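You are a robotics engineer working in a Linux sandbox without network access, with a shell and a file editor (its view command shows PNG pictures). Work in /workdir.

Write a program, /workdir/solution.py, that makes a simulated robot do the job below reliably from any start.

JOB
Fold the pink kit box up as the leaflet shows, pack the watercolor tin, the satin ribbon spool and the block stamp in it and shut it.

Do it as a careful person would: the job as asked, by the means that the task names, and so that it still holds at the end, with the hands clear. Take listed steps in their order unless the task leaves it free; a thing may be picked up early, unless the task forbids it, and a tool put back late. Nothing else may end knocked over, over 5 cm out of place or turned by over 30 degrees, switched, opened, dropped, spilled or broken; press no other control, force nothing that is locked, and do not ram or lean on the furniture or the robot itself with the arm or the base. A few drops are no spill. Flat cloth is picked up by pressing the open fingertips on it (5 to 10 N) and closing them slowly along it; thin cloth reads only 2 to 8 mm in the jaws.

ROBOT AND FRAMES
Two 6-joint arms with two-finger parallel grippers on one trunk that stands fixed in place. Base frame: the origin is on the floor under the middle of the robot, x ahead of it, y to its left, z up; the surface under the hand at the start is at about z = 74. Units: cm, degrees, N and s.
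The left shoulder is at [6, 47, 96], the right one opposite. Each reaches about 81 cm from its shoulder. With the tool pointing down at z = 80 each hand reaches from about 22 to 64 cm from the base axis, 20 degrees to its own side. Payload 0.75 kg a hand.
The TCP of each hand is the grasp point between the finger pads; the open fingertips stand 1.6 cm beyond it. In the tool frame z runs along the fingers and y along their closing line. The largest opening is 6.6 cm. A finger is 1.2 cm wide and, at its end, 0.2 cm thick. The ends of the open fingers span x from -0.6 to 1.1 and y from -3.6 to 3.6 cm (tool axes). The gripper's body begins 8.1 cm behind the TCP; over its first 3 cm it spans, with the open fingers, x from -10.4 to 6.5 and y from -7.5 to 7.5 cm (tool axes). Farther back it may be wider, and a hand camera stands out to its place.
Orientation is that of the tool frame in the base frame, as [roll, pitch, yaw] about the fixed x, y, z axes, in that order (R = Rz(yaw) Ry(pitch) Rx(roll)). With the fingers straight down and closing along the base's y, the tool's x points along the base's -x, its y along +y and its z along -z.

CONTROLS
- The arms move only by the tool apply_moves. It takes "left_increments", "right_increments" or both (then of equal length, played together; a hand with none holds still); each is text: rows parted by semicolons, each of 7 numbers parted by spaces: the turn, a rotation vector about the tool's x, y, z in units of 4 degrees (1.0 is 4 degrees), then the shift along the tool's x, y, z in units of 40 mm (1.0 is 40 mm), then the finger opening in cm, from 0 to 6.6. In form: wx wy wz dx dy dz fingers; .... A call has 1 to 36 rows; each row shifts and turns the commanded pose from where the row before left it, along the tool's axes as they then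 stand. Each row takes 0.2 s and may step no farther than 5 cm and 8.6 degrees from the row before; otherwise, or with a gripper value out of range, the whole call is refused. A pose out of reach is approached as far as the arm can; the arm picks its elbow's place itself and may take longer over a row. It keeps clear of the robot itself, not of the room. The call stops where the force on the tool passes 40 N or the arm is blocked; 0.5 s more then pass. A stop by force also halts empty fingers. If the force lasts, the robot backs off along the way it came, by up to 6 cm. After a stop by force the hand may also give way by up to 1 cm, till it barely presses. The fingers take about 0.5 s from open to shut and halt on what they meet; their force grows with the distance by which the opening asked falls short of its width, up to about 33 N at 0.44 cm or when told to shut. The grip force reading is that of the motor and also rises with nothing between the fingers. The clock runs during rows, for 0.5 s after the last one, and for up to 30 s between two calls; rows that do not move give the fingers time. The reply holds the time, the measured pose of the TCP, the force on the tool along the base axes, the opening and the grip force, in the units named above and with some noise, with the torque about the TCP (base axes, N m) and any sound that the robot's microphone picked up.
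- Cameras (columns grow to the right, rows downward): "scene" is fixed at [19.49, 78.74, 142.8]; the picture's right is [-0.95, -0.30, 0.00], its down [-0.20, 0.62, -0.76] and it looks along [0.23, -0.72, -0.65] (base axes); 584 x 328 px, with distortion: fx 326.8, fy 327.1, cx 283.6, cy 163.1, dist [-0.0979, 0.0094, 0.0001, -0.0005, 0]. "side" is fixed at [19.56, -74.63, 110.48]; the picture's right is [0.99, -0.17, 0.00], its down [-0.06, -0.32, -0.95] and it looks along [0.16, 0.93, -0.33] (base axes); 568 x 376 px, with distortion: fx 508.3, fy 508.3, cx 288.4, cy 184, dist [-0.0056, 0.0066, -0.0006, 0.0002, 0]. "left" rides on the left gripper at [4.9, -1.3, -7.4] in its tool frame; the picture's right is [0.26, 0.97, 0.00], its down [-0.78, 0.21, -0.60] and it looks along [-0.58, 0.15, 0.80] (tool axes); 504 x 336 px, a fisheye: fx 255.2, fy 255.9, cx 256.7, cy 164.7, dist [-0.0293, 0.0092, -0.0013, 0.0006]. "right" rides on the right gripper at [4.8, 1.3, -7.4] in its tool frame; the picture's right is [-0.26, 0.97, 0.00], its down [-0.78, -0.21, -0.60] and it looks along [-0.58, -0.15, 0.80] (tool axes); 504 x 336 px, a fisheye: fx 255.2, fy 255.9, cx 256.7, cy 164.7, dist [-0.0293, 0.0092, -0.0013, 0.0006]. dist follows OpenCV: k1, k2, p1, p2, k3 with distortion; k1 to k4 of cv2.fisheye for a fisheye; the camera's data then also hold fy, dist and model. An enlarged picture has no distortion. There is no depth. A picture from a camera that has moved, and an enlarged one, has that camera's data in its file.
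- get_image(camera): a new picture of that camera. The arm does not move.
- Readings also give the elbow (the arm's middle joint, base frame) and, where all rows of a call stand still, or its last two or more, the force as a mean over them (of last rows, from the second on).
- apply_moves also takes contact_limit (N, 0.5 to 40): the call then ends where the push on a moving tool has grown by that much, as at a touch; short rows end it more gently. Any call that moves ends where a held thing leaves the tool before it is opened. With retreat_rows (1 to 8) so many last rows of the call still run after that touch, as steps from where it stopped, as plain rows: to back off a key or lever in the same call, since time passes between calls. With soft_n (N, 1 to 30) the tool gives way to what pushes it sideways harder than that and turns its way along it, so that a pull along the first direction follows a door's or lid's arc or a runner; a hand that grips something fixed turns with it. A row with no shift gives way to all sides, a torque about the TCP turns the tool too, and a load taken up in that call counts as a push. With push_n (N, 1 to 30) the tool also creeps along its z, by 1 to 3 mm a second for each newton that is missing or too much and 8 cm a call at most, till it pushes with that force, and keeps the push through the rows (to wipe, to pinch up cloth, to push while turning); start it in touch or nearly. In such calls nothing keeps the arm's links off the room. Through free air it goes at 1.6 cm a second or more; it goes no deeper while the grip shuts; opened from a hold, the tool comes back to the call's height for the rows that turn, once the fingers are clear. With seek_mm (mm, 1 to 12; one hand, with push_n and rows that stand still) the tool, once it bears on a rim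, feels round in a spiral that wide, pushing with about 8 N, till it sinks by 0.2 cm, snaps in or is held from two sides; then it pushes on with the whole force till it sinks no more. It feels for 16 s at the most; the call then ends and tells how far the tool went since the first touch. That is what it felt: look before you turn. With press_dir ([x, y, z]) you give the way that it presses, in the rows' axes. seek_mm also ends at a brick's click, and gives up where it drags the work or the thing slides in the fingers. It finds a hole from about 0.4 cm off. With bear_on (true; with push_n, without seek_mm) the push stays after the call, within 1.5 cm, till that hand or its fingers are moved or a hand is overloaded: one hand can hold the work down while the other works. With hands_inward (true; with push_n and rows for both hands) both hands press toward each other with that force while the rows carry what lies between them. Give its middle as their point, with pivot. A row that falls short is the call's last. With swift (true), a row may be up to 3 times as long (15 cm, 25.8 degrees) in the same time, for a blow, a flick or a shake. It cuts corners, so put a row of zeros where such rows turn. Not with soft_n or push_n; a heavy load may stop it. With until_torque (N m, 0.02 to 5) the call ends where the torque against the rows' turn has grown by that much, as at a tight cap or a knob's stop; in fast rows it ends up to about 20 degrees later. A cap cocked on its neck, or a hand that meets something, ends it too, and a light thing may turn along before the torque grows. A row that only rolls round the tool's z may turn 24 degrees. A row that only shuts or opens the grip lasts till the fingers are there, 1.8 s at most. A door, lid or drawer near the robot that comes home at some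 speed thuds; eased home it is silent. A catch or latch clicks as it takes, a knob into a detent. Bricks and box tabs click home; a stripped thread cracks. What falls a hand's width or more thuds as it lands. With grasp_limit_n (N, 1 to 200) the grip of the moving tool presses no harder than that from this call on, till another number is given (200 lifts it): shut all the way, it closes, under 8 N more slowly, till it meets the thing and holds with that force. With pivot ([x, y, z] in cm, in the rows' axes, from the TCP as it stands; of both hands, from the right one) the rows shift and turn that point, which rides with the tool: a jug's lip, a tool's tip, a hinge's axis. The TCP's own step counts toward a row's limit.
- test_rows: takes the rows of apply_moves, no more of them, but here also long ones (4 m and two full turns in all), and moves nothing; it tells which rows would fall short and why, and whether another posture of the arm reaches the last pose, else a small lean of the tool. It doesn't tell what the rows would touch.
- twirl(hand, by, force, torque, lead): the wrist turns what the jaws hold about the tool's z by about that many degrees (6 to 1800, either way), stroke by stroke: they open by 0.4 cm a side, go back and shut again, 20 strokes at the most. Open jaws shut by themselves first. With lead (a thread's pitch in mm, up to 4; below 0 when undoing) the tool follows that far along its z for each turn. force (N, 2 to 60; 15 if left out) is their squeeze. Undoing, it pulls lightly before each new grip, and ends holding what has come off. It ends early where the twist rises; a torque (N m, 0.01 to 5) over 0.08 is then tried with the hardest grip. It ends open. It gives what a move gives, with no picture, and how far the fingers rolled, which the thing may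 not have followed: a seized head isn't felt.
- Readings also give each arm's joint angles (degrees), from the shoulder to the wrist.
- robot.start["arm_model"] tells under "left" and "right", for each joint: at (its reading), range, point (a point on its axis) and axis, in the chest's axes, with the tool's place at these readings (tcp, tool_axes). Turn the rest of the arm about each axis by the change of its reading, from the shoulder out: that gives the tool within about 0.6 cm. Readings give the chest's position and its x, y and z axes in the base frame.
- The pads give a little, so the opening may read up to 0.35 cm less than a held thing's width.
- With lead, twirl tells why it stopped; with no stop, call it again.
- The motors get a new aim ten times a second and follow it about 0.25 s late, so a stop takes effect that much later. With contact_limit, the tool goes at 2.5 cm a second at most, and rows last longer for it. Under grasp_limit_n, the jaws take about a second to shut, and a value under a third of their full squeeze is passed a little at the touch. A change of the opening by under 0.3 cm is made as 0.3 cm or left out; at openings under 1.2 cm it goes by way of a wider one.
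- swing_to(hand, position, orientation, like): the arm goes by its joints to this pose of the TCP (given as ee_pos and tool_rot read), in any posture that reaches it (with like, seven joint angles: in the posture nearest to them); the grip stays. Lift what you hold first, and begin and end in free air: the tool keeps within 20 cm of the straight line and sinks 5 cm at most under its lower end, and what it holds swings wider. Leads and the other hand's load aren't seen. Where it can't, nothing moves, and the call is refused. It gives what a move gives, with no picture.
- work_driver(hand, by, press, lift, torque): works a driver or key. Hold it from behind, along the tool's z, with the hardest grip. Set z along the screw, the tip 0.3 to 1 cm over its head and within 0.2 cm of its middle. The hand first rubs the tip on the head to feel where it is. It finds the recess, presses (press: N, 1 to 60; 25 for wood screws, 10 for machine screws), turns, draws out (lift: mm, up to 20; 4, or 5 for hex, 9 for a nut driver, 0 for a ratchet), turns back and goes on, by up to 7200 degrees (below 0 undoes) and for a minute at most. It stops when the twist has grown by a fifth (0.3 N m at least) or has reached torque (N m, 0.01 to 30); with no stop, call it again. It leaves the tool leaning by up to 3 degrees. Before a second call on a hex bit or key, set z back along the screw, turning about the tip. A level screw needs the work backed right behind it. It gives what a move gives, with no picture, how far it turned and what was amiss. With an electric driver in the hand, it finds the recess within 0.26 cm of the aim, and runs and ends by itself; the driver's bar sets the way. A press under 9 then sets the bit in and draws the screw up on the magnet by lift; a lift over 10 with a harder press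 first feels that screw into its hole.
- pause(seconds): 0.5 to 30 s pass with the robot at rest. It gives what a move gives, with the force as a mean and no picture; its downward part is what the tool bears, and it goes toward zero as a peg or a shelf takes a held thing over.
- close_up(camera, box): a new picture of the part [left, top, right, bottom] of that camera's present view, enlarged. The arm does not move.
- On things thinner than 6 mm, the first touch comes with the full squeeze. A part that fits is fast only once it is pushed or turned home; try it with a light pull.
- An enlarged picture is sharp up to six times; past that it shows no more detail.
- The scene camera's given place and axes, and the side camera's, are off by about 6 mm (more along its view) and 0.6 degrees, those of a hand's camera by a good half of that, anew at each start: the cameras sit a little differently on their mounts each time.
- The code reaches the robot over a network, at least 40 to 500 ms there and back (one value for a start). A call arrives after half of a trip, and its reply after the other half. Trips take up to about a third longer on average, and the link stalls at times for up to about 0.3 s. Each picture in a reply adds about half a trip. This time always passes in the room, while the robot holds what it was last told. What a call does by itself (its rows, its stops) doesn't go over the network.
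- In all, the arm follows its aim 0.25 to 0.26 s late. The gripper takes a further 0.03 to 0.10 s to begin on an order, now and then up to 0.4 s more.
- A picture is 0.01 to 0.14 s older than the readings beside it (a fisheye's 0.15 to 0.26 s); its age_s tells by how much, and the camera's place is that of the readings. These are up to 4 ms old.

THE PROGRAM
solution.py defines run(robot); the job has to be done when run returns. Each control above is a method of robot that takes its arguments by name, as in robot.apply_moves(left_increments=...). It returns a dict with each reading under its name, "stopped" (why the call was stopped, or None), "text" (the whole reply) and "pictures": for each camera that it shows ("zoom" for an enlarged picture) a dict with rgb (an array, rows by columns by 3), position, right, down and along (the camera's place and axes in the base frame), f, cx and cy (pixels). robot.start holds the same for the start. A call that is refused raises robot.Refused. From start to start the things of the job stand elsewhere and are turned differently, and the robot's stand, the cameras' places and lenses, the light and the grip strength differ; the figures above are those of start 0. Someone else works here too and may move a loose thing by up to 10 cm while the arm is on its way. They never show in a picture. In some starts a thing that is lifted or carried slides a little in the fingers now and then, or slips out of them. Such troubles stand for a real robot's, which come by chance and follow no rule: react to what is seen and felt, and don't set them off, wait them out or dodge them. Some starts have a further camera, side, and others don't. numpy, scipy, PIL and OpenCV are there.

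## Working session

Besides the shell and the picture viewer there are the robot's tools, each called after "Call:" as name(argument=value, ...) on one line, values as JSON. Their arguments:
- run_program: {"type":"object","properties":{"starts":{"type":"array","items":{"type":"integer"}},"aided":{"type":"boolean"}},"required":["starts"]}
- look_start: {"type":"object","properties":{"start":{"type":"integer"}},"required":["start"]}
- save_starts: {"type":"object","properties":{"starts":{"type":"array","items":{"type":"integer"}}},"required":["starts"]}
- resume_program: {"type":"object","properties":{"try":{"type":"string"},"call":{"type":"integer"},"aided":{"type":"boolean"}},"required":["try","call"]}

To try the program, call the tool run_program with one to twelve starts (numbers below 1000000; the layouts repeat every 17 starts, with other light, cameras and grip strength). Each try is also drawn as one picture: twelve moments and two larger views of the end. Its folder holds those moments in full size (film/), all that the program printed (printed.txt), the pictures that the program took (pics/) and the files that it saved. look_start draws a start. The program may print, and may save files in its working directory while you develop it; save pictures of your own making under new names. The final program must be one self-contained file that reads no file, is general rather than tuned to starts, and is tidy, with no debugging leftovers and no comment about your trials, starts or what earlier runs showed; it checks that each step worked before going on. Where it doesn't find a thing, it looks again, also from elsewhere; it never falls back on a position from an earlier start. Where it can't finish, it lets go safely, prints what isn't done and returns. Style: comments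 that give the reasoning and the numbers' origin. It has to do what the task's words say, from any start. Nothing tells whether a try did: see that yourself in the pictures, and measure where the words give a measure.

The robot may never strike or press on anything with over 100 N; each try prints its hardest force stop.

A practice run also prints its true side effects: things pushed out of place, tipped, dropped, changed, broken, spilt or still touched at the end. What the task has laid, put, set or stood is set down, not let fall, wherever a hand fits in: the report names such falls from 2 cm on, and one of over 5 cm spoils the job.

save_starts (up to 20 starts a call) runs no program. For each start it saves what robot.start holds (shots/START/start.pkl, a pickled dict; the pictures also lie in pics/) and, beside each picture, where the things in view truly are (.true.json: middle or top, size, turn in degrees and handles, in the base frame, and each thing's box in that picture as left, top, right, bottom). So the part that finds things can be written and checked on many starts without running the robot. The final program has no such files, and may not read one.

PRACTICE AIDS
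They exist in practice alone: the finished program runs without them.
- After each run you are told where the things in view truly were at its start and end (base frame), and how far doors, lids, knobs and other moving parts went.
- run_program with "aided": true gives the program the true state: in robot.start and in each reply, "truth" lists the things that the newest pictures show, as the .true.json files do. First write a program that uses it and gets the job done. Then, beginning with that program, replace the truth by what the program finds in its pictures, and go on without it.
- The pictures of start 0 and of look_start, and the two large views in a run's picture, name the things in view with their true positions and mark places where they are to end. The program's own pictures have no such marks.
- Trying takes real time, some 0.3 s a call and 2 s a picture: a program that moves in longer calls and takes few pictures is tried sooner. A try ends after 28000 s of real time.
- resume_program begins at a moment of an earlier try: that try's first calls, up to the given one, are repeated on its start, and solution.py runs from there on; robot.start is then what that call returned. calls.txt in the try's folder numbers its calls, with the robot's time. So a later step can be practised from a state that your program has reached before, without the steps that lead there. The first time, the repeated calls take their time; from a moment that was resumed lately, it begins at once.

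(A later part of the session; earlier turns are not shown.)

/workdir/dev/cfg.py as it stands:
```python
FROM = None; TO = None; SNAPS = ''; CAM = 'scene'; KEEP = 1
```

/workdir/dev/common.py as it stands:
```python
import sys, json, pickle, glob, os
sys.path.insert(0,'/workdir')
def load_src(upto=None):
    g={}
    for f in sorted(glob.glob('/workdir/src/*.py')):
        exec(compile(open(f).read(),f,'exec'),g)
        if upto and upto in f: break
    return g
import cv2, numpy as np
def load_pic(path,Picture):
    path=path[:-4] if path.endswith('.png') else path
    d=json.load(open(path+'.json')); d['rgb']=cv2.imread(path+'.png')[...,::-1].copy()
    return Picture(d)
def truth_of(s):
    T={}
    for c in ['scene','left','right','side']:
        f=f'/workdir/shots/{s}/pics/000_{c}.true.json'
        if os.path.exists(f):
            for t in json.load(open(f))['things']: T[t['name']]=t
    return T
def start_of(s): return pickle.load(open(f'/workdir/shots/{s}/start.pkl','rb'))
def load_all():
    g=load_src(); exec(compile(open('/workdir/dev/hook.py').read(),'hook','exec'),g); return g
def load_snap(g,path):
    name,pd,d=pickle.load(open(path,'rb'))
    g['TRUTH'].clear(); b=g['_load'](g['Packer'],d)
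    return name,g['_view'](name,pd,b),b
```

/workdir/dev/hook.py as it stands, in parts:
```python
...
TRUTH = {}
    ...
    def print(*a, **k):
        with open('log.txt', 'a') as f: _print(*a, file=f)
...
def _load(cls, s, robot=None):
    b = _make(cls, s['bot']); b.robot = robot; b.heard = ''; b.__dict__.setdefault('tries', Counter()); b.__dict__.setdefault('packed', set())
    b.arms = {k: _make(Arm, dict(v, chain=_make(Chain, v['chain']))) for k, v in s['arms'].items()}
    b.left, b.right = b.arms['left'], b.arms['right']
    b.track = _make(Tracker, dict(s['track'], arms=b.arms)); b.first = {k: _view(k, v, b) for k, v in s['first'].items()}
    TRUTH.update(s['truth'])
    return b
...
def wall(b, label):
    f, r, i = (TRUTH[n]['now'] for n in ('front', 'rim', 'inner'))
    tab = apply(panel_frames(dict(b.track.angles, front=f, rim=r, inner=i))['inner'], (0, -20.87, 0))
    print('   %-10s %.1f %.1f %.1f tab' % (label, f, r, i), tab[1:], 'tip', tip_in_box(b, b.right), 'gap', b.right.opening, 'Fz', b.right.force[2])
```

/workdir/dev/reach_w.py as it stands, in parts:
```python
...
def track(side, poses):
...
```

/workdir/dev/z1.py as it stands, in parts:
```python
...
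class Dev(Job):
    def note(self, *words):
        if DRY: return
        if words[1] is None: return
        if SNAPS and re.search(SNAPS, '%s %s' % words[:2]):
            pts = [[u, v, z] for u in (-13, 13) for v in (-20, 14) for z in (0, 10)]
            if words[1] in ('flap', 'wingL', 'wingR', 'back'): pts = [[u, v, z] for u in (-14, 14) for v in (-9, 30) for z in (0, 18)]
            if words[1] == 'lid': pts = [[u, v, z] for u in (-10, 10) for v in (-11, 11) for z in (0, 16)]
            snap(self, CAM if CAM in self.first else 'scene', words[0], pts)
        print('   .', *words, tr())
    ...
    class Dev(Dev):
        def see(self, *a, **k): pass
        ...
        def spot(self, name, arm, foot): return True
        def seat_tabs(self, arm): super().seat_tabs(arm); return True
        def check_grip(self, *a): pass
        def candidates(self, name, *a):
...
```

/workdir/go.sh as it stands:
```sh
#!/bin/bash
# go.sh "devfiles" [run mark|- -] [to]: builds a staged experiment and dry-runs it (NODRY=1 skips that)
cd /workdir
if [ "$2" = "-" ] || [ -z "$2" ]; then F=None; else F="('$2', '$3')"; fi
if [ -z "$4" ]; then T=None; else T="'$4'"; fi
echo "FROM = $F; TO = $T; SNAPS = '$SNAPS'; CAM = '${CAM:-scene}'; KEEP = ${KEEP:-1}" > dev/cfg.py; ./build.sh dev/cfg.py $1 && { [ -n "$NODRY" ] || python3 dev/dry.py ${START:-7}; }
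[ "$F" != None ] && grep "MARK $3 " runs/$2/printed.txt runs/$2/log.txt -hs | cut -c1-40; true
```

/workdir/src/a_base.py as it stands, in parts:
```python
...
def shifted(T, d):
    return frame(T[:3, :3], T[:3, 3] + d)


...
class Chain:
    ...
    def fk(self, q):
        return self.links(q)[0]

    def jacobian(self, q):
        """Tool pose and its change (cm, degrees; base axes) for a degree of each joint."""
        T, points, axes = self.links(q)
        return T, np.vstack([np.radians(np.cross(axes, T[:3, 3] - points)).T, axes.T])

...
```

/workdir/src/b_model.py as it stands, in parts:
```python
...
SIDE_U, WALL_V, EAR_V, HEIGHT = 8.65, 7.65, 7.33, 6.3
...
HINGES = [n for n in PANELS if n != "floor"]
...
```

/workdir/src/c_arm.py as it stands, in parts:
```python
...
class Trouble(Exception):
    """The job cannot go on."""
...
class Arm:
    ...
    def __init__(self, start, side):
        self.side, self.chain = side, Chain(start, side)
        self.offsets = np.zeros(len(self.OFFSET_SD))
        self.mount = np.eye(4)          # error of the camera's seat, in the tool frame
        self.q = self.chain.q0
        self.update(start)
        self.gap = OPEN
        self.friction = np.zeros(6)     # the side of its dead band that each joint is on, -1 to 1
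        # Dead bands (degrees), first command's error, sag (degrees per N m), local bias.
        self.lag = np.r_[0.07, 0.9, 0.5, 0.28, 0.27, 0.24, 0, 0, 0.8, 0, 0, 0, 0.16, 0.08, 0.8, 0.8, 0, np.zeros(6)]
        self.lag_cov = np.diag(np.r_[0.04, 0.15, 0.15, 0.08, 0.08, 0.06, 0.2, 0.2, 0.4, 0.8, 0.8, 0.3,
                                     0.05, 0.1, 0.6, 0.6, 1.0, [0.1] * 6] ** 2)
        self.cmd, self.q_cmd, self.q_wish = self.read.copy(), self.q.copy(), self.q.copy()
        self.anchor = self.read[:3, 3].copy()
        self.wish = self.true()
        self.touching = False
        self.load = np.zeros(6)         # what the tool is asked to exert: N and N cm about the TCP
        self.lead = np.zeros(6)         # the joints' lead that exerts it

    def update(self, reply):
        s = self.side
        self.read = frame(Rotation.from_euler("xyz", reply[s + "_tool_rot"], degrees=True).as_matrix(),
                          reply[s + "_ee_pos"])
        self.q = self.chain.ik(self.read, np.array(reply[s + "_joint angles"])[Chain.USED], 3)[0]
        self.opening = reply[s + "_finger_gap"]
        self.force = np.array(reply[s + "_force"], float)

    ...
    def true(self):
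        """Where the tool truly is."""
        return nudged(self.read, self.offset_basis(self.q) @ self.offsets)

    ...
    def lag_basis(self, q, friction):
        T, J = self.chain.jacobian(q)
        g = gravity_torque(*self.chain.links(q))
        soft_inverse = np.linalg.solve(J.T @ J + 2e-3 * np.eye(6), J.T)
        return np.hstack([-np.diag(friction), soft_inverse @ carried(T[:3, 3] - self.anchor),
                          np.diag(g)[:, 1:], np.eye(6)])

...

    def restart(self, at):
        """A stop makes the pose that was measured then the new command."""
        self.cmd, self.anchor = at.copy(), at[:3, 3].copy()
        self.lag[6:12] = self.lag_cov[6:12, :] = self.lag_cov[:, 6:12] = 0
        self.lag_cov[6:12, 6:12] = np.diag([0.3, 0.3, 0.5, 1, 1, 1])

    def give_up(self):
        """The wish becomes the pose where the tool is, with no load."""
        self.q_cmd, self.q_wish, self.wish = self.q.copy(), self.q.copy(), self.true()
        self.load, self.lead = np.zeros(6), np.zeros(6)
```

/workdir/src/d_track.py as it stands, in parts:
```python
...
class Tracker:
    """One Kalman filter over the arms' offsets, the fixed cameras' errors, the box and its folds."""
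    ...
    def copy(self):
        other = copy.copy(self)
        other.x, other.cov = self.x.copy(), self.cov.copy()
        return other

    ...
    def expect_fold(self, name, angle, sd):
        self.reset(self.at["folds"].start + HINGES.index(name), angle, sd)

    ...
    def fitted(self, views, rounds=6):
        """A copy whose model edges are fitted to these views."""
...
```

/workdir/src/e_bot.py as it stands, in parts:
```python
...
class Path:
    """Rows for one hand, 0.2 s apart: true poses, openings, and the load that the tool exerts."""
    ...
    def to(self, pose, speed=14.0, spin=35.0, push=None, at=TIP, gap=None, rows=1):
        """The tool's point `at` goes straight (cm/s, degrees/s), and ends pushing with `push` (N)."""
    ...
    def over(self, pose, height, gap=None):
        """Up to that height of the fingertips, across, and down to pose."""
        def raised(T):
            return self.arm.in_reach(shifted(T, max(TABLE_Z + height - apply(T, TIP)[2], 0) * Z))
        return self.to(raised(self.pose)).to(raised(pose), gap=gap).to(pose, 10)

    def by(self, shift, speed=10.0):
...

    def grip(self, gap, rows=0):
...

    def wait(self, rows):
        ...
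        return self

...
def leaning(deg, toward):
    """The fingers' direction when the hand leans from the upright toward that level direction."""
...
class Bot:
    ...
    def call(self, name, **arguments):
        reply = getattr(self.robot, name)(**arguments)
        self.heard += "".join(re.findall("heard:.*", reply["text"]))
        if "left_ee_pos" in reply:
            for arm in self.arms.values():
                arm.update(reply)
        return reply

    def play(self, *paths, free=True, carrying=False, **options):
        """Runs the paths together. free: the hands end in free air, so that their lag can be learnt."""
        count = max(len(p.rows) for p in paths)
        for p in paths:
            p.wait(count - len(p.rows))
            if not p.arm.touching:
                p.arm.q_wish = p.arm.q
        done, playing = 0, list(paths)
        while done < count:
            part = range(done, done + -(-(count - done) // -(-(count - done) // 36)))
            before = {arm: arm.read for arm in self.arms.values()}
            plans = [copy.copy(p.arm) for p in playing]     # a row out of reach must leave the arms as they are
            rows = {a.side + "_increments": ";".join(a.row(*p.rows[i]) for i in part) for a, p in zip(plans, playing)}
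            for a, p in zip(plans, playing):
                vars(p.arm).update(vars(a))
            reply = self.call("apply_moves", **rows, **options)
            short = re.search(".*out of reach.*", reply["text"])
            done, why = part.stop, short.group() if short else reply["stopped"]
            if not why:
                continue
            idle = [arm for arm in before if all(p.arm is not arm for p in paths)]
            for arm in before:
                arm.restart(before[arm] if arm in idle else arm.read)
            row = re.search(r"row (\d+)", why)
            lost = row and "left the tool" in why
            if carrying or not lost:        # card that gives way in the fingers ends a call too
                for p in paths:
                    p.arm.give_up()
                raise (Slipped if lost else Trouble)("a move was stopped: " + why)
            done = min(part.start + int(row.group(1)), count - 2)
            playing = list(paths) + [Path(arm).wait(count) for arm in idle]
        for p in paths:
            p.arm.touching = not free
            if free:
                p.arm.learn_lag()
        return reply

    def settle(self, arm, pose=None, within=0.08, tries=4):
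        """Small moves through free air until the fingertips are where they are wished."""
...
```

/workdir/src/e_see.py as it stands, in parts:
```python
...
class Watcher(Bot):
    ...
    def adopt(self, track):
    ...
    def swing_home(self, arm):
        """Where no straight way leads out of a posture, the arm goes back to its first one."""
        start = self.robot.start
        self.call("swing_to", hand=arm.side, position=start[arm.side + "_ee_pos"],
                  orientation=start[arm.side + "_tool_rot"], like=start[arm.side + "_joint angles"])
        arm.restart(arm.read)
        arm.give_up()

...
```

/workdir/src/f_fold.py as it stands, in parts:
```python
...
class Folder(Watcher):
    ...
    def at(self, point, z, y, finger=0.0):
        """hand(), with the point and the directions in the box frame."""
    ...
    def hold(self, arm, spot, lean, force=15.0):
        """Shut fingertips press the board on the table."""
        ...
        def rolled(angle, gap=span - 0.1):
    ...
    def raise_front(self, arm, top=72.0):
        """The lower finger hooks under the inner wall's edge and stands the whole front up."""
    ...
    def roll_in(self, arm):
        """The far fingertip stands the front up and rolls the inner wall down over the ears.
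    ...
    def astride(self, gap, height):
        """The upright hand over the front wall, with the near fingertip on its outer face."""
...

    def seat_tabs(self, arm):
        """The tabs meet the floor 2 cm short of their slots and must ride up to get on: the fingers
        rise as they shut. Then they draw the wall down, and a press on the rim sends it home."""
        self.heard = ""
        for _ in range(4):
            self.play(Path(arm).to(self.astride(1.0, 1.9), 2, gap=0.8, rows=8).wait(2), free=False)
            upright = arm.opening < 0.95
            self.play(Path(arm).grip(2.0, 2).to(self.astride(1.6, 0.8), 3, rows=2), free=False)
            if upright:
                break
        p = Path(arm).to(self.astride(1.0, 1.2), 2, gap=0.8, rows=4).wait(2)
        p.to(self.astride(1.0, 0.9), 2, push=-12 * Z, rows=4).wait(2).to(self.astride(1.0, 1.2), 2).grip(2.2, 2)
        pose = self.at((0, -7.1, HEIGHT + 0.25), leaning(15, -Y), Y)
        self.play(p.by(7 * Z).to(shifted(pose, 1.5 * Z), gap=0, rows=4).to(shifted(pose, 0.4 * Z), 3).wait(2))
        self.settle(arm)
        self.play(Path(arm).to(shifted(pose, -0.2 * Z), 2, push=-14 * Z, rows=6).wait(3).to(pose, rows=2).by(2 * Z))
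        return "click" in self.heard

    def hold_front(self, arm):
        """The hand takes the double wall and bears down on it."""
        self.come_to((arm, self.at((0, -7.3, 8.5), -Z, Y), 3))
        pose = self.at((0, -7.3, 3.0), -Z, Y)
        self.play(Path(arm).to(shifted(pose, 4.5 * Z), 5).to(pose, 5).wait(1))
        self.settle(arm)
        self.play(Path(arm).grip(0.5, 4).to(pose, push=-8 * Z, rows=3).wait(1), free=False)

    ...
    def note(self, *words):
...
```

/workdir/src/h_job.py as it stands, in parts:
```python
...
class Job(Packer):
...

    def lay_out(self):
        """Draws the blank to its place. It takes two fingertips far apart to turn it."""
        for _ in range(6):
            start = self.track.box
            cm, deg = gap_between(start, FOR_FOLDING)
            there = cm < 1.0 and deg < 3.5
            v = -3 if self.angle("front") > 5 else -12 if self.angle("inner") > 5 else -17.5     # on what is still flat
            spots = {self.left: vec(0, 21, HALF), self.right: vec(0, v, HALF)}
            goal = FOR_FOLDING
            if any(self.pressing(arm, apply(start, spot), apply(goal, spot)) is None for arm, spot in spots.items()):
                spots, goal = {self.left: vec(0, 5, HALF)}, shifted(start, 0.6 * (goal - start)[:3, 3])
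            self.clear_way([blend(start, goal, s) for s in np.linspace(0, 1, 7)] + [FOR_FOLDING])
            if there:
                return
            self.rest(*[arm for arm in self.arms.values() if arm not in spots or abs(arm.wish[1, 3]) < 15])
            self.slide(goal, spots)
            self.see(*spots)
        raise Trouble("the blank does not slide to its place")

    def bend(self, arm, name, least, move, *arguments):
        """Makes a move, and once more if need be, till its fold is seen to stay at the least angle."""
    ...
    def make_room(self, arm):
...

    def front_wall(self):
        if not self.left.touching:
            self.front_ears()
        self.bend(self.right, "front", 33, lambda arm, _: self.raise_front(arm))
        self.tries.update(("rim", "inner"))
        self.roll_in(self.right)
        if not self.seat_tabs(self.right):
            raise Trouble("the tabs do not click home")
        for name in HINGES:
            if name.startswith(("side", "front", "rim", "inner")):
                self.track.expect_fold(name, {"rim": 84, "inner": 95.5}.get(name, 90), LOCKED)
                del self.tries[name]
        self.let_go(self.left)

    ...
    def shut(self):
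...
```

```bash
cd /workdir; cat runs/073_start15/log.txt | cut -c1-170
```

```text
   225 r q-qc [-0.23  1.64  0.69 -0.63 -0.48] give [-0.47  0.79  0.39 -0.11 -0.21] rest [ 0.24  0.85  0.29 -0.52 -0.27] z 87.22
   226 r q-qc [-0.35  0.08 -0.68 -0.87  0.29] give [-0.07 -0.49 -0.27  0.02 -0.04] rest [-0.28  0.57 -0.41 -0.89  0.33] z 85.53
   227 r q-qc [-0.25  0.37 -1.2  -0.81  0.57] give [ 0.21 -0.68 -0.43 -0.03 -0.34] rest [-0.45  1.04 -0.78 -0.78  0.91] z 77.25
   astride    88.8 70.5 93.5 tab [-5.31  0.56] tip [-0.02 -6.51  1.42] gap 2.41 Fz 4.4
   [228] STOP stopped in row 4 (right hand): the held thing left the tool; the commanded pose is now the [1.7, -0.4, 1.6] [0.4, 1.1, -0.8]
   228 r q-qc [-0.17  2.01 -0.99 -0.76  0.12] give [ 0.25  0.07 -0.02  0.07 -0.24] rest [-0.42  1.94 -0.97 -0.83  0.36] z 77.01
       l q-qc [ 0.33 -2.16 -1.49  1.45  0.33] give [-0.37 -0.25 -0.23  0.03 -0.15] rest [ 0.69 -1.91 -1.26  1.41  0.48]
   229 r q-qc [-0.1   1.51  0.12 -0.02 -0.06] give [-0.24  0.57 -0.05 -0.03 -1.93] rest [0.14 0.94 0.17 0.01 1.87] z 78.43
   sq 1.4     89.8 69.5 107.8 tab [-6.73  0.29] tip [ 0.39 -6.95  2.58] gap 1.4 Fz -6.2
   230 r q-qc [-0.13  1.51  0.01 -0.02  0.04] give [-0.67  0.64 -0.03 -0.03 -2.  ] rest [0.55 0.87 0.04 0.02 2.04] z 78.48
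       l q-qc [ 0.35 -1.18 -0.65  1.46 -0.17] give [ 0.57 -1.43 -0.76  0.72  0.33] rest [-0.23  0.25  0.11  0.74 -0.5 ]
   231 r q-qc [-0.35 -0.38  0.63 -0.06 -0.09] give [-0.55  0.7   1.45 -0.01  5.88] rest [ 0.21 -1.07 -0.83 -0.05 -5.97] z 79.05
     open     89.8 69.5 107.7 tab [-6.72  0.3 ] tip [ 0.62 -6.6   3.2 ] gap 2.04 Fz 1.2
   232 r q-qc [-0.31  1.18 -0.45 -0.25  0.3 ] give [-0.31 -0.26 -1.11  0.   -5.04] rest [-0.    1.44  0.66 -0.25  5.34] z 79.04
   sq 1.1     89.5 71.7 101.9 tab [-6.32  0.31] tip [ 0.78 -6.88  3.18] gap 1.23 Fz -3.4
   233 r q-qc [-0.31  1.15 -0.38 -0.25  0.26] give [-0.29  0.03 -0.96 -0.03 -4.99] rest [-0.02  1.12  0.57 -0.22  5.25] z 79.04
       l q-qc [ 0.21 -1.19 -0.66  1.34 -0.01] give [ 0.57 -1.51 -0.8   0.63  0.41] rest [-0.36  0.32  0.15  0.71 -0.42]
   234 r q-qc [-0.23 -0.59  0.56 -0.02 -0.02] give [0.33 0.05 0.41 0.03 2.28] rest [-0.56 -0.64  0.15 -0.05 -2.31] z 79.30
       l q-qc [ 0.09 -1.23 -0.6   1.34  0.05] give [-0.06 -1.7  -1.03  0.74  0.12] rest [ 0.15  0.47  0.43  0.6  -0.08]
     open     88.5 70.0 89.8 tab [-4.88  0.74] tip [ 0.55 -6.46  3.45] gap 2.07 Fz 2.1
   235 r q-qc [-0.18  1.2   0.7  -0.13 -0.31] give [-0.09  0.65  0.27 -0.02 -0.6 ] rest [-0.09  0.55  0.43 -0.1   0.28] z 86.96
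   236 r q-qc [-0.19 -0.2  -0.73  0.04  0.35] give [-0.55 -0.3   0.1  -0.09  1.51] rest [ 0.36  0.1  -0.83  0.12 -1.16] z 85.05
```

```bash
cd /workdir/dev; cat > l1.py <<'E'
from common import *
import glob
g=load_all(); globals().update({k:v for k,v in g.items() if not k.startswith('__')})
for f in sys.argv[1:]:
    s=pickle.load(open(f,'rb')); s=s[2] if isinstance(s,tuple) else s; s['first']={}
    b=_load(Packer,s)
    for n,a in b.arms.items():
        H=a.lag_basis(a.q,a.friction); J=a.chain.jacobian(a.q)[1]
        print(f[8:32],n[0],'xyz: cmd',(J@H[:,6:12]@a.lag[6:12])[:3],'sag',(J@H[:,12:17]@a.lag[12:17])[:3],'bias',(J@a.lag[17:])[:3], 'q: cmd',(H[:,6:12]@a.lag[6:12])[1:3],'sag',(H[:,12:17]@a.lag[12:17])[1:3],'bias',a.lag[18:20])
E
python3 l1.py ../runs/071_start15/s/224*.pkl ../runs/071_start{10,6,1}/st_{front_ears,back_ears}.pkl
```

```text
071_start15/s/224_troubl l xyz: cmd [ 0.56 -0.47  1.19] sag [-0.65  0.51 -1.41] bias [-0.   -0.07  0.03] q: cmd [-1.03 -0.64] sag [1.37 0.48] bias [-0.02  0.01]
071_start15/s/224_troubl r xyz: cmd [0.65 0.25 1.48] sag [-0.34 -0.4  -1.74] bias [-0.09 -0.05 -0.65] q: cmd [-1.06 -0.9 ] sag [1.62 0.27] bias [0.6  0.15]
071_start10/st_front_ear l xyz: cmd [ 0.27 -0.67  1.1 ] sag [-0.53  0.4  -1.05] bias [ 0.12  0.14 -0.09] q: cmd [-0.97 -0.49] sag [0.96 0.48] bias [ 0.18 -0.19]
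071_start10/st_front_ear r xyz: cmd [0.5  0.04 0.42] sag [-0.2  -0.27 -0.84] bias [-0.19  0.08  0.02] q: cmd [-0.3 -0.5] sag [0.83 0.21] bias [-0.04  0.16]
071_start10/st_back_ears l xyz: cmd [-0.12 -0.34  0.53] sag [-0.32  0.29 -0.75] bias [0.28 0.12 0.13] q: cmd [-0.76  0.23] sag [0.73 0.42] bias [ 0.02 -0.27]
071_start10/st_back_ears r xyz: cmd [ 0.25 -0.13  0.  ] sag [-0.29 -0.35 -1.23] bias [0.02 0.19 0.71] q: cmd [-0.37  0.75] sag [1.17 0.18] bias [-0.33 -0.78]
071_start6/st_front_ears l xyz: cmd [ 0.19 -0.38  0.42] sag [-0.31  0.25 -0.96] bias [-0.13  0.01  0.41] q: cmd [-0.16 -0.46] sag [1.13 0.02] bias [-0.78  0.43]
071_start6/st_front_ears r xyz: cmd [0.27 0.47 0.81] sag [-0.35 -0.43 -1.06] bias [ 0.15 -0.23 -0.1 ] q: cmd [-0.55 -0.68] sag [0.94 0.52] bias [-0.06  0.34]
071_start6/st_back_ears. l xyz: cmd [ 0.39 -0.26  0.21] sag [-0.11  0.13 -0.65] bias [-0.39  0.06  0.36] q: cmd [ 0.35 -0.9 ] sag [0.9  0.03] bias [-1.08  0.95]
071_start6/st_back_ears. r xyz: cmd [0.05 0.3  0.48] sag [-0.44 -0.58 -1.59] bias [0.26 0.17 0.96] q: cmd [-0.29 -0.44] sag [1.36 0.61] bias [-1.19  0.39]
071_start1/st_front_ears l xyz: cmd [ 0.51 -0.58  1.18] sag [-0.61  0.44 -1.35] bias [0.   0.06 0.05] q: cmd [-1.05 -0.53] sag [1.43 0.33] bias [-0.11  0.1 ]
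071_start1/st_front_ears r xyz: cmd [0.28 0.34 1.02] sag [-0.2  -0.26 -0.87] bias [ 0.07 -0.41 -0.47] q: cmd [-0.89 -0.45] sag [0.85 0.21] bias [0.2  0.52]
071_start1/st_back_ears. l xyz: cmd [ 0.07 -0.17  0.56] sag [-0.36  0.25 -0.9 ] bias [ 0.19 -0.09  0.28] q: cmd [-0.81  0.33] sag [1.12 0.28] bias [-0.29 -0.45]
071_start1/st_back_ears. r xyz: cmd [0.08 0.04 0.2 ] sag [-0.26 -0.33 -1.12] bias [0.14 0.12 0.5 ] q: cmd [-0.35  0.29] sag [1.05 0.19] bias [-0.46 -0.09]
```

```bash
cd /workdir
python3 - <<'E'
s=open('src/c_arm.py').read()
a=s.index("        self.friction = np.zeros(6)     # the side"); b=s.index("    def update(self, reply):")
s=s[:a]+'''        # Dead bands (degrees), first command's error, sag (degrees per N m), local bias.
        self.lag = np.r_[0.09, 0.78, 0.35, 0.12, 0.18, 0.13, np.zeros(6), 0.15, 0.1, 0.55, 0.45, -0.2, np.zeros(6)]
        self.lag_cov = np.diag(np.r_[0.04, 0.12, 0.12, 0.08, 0.08, 0.06, np.zeros(6),
                                     0.04, 0.1, 0.5, 0.5, 0.7, [0.1] * 6] ** 2)
        self.touching = False
        self.restart()
        self.give_up()

'''+s[b:]
a=s.index("    def restart(self, at):"); b=s.index("    def give_up(self):")
s=s[:a]+'''    def restart(self):
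        """At the start and after a stop, the command is the one that just bears the arm where it is."""
        self.anchor = self.read[:3, 3].copy()
        self.friction = np.zeros(6)     # the side of its dead band that each joint is on, -1 to 1
        self.lag[6:12] = self.lag_cov[6:12, :] = self.lag_cov[:, 6:12] = 0
        self.lag_cov[6:12, 6:12] = np.diag([0.25, 0.25, 0.4, 0.7, 0.7, 0.4]) ** 2
        self.cmd = self.chain.fk(self.q - self.lag_basis(self.q, self.friction) @ self.lag)

'''+s[b:]
s=s.replace('''        self.q_cmd, self.q_wish, self.wish = self.q.copy(), self.q.copy(), self.true()
        self.load, self.lead = np.zeros(6), np.zeros(6)''','''        self.q_wish, self.wish = self.q.copy(), self.true()
        self.load = np.zeros(6)         # what the tool is asked to exert: N and N cm about the TCP
        self.lead = np.zeros(6)         # the joints' lead that exerts it''')
open('src/c_arm.py','w').write(s)
s=open('src/e_bot.py').read()
s=s.replace("""            before = {arm: arm.read for arm in self.arms.values()}
""","")
s=s.replace("""            idle = [arm for arm in before if all(p.arm is not arm for p in paths)]
            for arm in before:
                arm.restart(before[arm] if arm in idle else arm.read)
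""","""            for arm in self.arms.values():
                arm.restart()
""")
s=s.replace("""            playing = list(paths) + [Path(arm).wait(count) for arm in idle]
""","""            idle = [arm for arm in self.arms.values() if all(p.arm is not arm for p in paths)]
            playing = list(paths) + [Path(arm).wait(count) for arm in idle]       # a holding hand presses anew
            for p in playing:
                p.arm.q_wish, p.arm.lead = p.arm.q, np.zeros(6)
""")
open('src/e_bot.py','w').write(s)
s=open('src/e_see.py').read()
s=s.replace("arm.restart(arm.read)","arm.restart()")
open('src/e_see.py','w').write(s)

s=open('src/f_fold.py').read()
a=s.index("    def seat_tabs(self, arm):"); b=s.index("    def hold_front(self, arm):")
s=s[:a]+'''    def work_tabs(self, arm):
        """The tabs meet the floor 2 cm short of their slots and must ride up to get on, so the fingers
        rise as they shut. The slots leave only 1.4 mm of play: the fingers draw the wall down both
        while they squeeze and while they ease. Tells whether the wall has come upright."""
        squeezes = [0.8, 0.9]
        for _ in range(6):
            self.play(Path(arm).to(self.astride(1.0, 1.9), 2, gap=squeezes[0], rows=8).wait(2), free=False)
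            self.note("squeezed", "tabs")
            p = Path(arm)
            if arm.opening < 1.0:
                squeezes.pop(0)
                p.to(self.astride(1.0, 1.5), 2, push=-12 * Z, rows=4).wait(2).grip(1.2, 3)
            self.play(p.to(p.pose, gap=2.0, rows=2).to(self.astride(1.6, 0.9), 3, rows=2), free=False)
            self.note("eased", "tabs")
            if not squeezes:
                return True
        return False

    def press_rim(self, arm):
        pose = self.at((0, -7.0, HEIGHT + 0.25), leaning(15, -Y), Y)
        p = Path(arm).to(self.astride(1.2, 1.2), 3, gap=2.6, rows=2).by(7 * Z)
        self.play(p.to(shifted(pose, 1.5 * Z), gap=0, rows=4).to(shifted(pose, 0.4 * Z), 3).wait(2))
        self.settle(arm)
        self.play(Path(arm).to(shifted(pose, -0.2 * Z), 2, push=-14 * Z, rows=6).wait(3).to(pose, rows=2).by(2 * Z))
        self.note("pressed", "tabs")

'''+s[b:]
open('src/f_fold.py','w').write(s)

s=open('src/h_job.py').read()
a=s.index("    def front_wall(self):"); b=s.index("        for name in HINGES:\n            if name.startswith((\"side\"")
s=s[:a]+'''    def judge_roll(self):
        """The rolled wall is pink before pink, which leaves its three folds vague. But only a few
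        states can come about: upright, sprung back after the whole roll or a part, or not rolled."""
        self.make_room(self.right)
        views, fits = self.see(self.right, front=(30, 90)), []
        for state in ((90, 72, 107), (51, 53, 64), (50, 57, 40), (43, 2, 18)):
            guess = self.track.copy()
            for name, angle in zip(("front", "rim", "inner"), state):
                guess.expect_fold(name, angle, 3)
            fits.append(guess.fitted(views))
        self.adopt(max(fits, key=Tracker.score))

    def front_wall(self):
        if not self.left.touching:
            self.lay_out(within=3)
            self.make_room(self.right)
            self.hold(self.left, (0, 5), 33)
        for name in ("sideL", "sideR", "frontearL", "frontearR", "inner"):      # the wall will hide the ears
            del self.tries[name]
        self.bend(self.right, "front", 33, lambda arm, _: self.raise_front(arm))
        for _ in range(4):
            if self.tries["roll"]:
                self.judge_roll()
            if self.angle("front") < 80:
                self.heard = ""
                self.roll_in(self.right)
            else:
                self.play(Path(self.right).over(self.astride(1.2, 7.5), 9, gap=3.4).to(self.astride(1.2, 1.2), 6), free=False)
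            self.tries["roll"] += 1
            self.work_tabs(self.right)
            self.press_rim(self.right)
            if "click" in self.heard:
                break
        else:
            raise Trouble("the tabs do not click home")
'''+s[b:]
s=s.replace('''    def lay_out(self):''','''    def lay_out(self, within=1.0):''').replace("there = cm < 1.0 and deg < 3.5","there = cm < within and deg < 3.5 * within")
open('src/h_job.py','w').write(s)
s=open('dev/z1.py').read()
s=s.replace("        if words[1] is None: return\n","        if words[1] is None: return\n        if words[1] == 'tabs': return wall(self, words[0]) if 'rim' in TRUTH else 0\n")
s=s.replace("        def seat_tabs(self, arm): super().seat_tabs(arm); return True\n","        def press_rim(self, arm): super().press_rim(arm); self.heard = 'click'\n")
open('dev/z1.py','w').write(s)
E
grep -n "q_cmd" src/*.py; sed -n '/def play/,/return reply/p' src/e_bot.py; ./go.sh dev/z1.py - -
```

```text
src/c_arm.py:143:        self.q_cmd = q + lead - self.lag_basis(q, self.friction) @ self.lag
src/c_arm.py:144:        new = self.chain.fk(self.q_cmd)
src/c_arm.py:155:        self.lag = self.lag + K @ (self.q - self.q_cmd - H @ self.lag)
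    def play(self, *paths, free=True, carrying=False, **options):
        """Runs the paths together. free: the hands end in free air, so that their lag can be learnt."""
        count = max(len(p.rows) for p in paths)
        for p in paths:
            p.wait(count - len(p.rows))
            if not p.arm.touching:
                p.arm.q_wish = p.arm.q
        done, playing = 0, list(paths)
        while done < count:
            part = range(done, done + -(-(count - done) // -(-(count - done) // 36)))
            plans = [copy.copy(p.arm) for p in playing]     # a row out of reach must leave the arms as they are
            rows = {a.side + "_increments": ";".join(a.row(*p.rows[i]) for i in part) for a, p in zip(plans, playing)}
            for a, p in zip(plans, playing):
                vars(p.arm).update(vars(a))
            reply = self.call("apply_moves", **rows, **options)
            short = re.search(".*out of reach.*", reply["text"])
            done, why = part.stop, short.group() if short else reply["stopped"]
            if not why:
                continue
            for arm in self.arms.values():
                arm.restart()
            row = re.search(r"row (\d+)", why)
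            lost = row and "left the tool" in why
            if carrying or not lost:        # card that gives way in the fingers ends a call too
                for p in paths:
                    p.arm.give_up()
                raise (Slipped if lost else Trouble)("a move was stopped: " + why)
            done = min(part.start + int(row.group(1)), count - 2)
            idle = [arm for arm in self.arms.values() if all(p.arm is not arm for p in paths)]
            playing = list(paths) + [Path(arm).wait(count) for arm in idle]       # a holding hand presses anew
            for p in playing:
                p.arm.q_wish, p.arm.lead = p.arm.q, np.zeros(6)
        for p in paths:
            p.arm.touching = not free
            if free:
                p.arm.learn_lag()
        return reply
  !! bend:1851/pinch_up:1313 step -22.4 left row 13/26 q [ 46.  41.  95. -64.  20.  11.]
  !! bend:1851/pinch_up:1316 step -25.7 left row 6/12 q [ 44.  37.  91. -30.  26. -24.]
  !! bend:1851/fold_ear:1382 hands 3.0 row 57/78
  !! bend:1851/fold_over:1345 step -27.4 left row 21/40 q [ 32.  27. 118. -76.  20.  14.]
dry ok: 158 moves, 662 s
```

```bash
cd /workdir && wc -l src/*.py && cat go.sh && cat build.sh
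```

```text
   199 src/a_base.py
   103 src/b_model.py
   170 src/c_arm.py
   287 src/d_track.py
    79 src/d_x_things.py
   144 src/e_bot.py
   201 src/e_see.py
   410 src/f_fold.py
   186 src/g_pack.py
   250 src/h_job.py
  2029 total
#!/bin/bash
# go.sh "devfiles" [run mark|- -] [to]: builds a staged experiment and dry-runs it (NODRY=1 skips that)
cd /workdir
if [ "$2" = "-" ] || [ -z "$2" ]; then F=None; else F="('$2', '$3')"; fi
if [ -z "$4" ]; then T=None; else T="'$4'"; fi
echo "FROM = $F; TO = $T; SNAPS = '$SNAPS'; CAM = '${CAM:-scene}'; KEEP = ${KEEP:-1}" > dev/cfg.py; ./build.sh dev/cfg.py $1 && { [ -n "$NODRY" ] || python3 dev/dry.py ${START:-7}; }
[ "$F" != None ] && grep "MARK $3 " runs/$2/printed.txt runs/$2/log.txt -hs | cut -c1-40; true
#!/bin/bash
# usage: build.sh [dev files...]   (no arguments: the final program)
cd /workdir; if [ $# -gt 0 ]; then cat src/*.py dev/hook.py "$@" > solution.py; else cat src/*.py > solution.py; fi
python3 -m py_compile solution.py && rm -rf __pycache__
```

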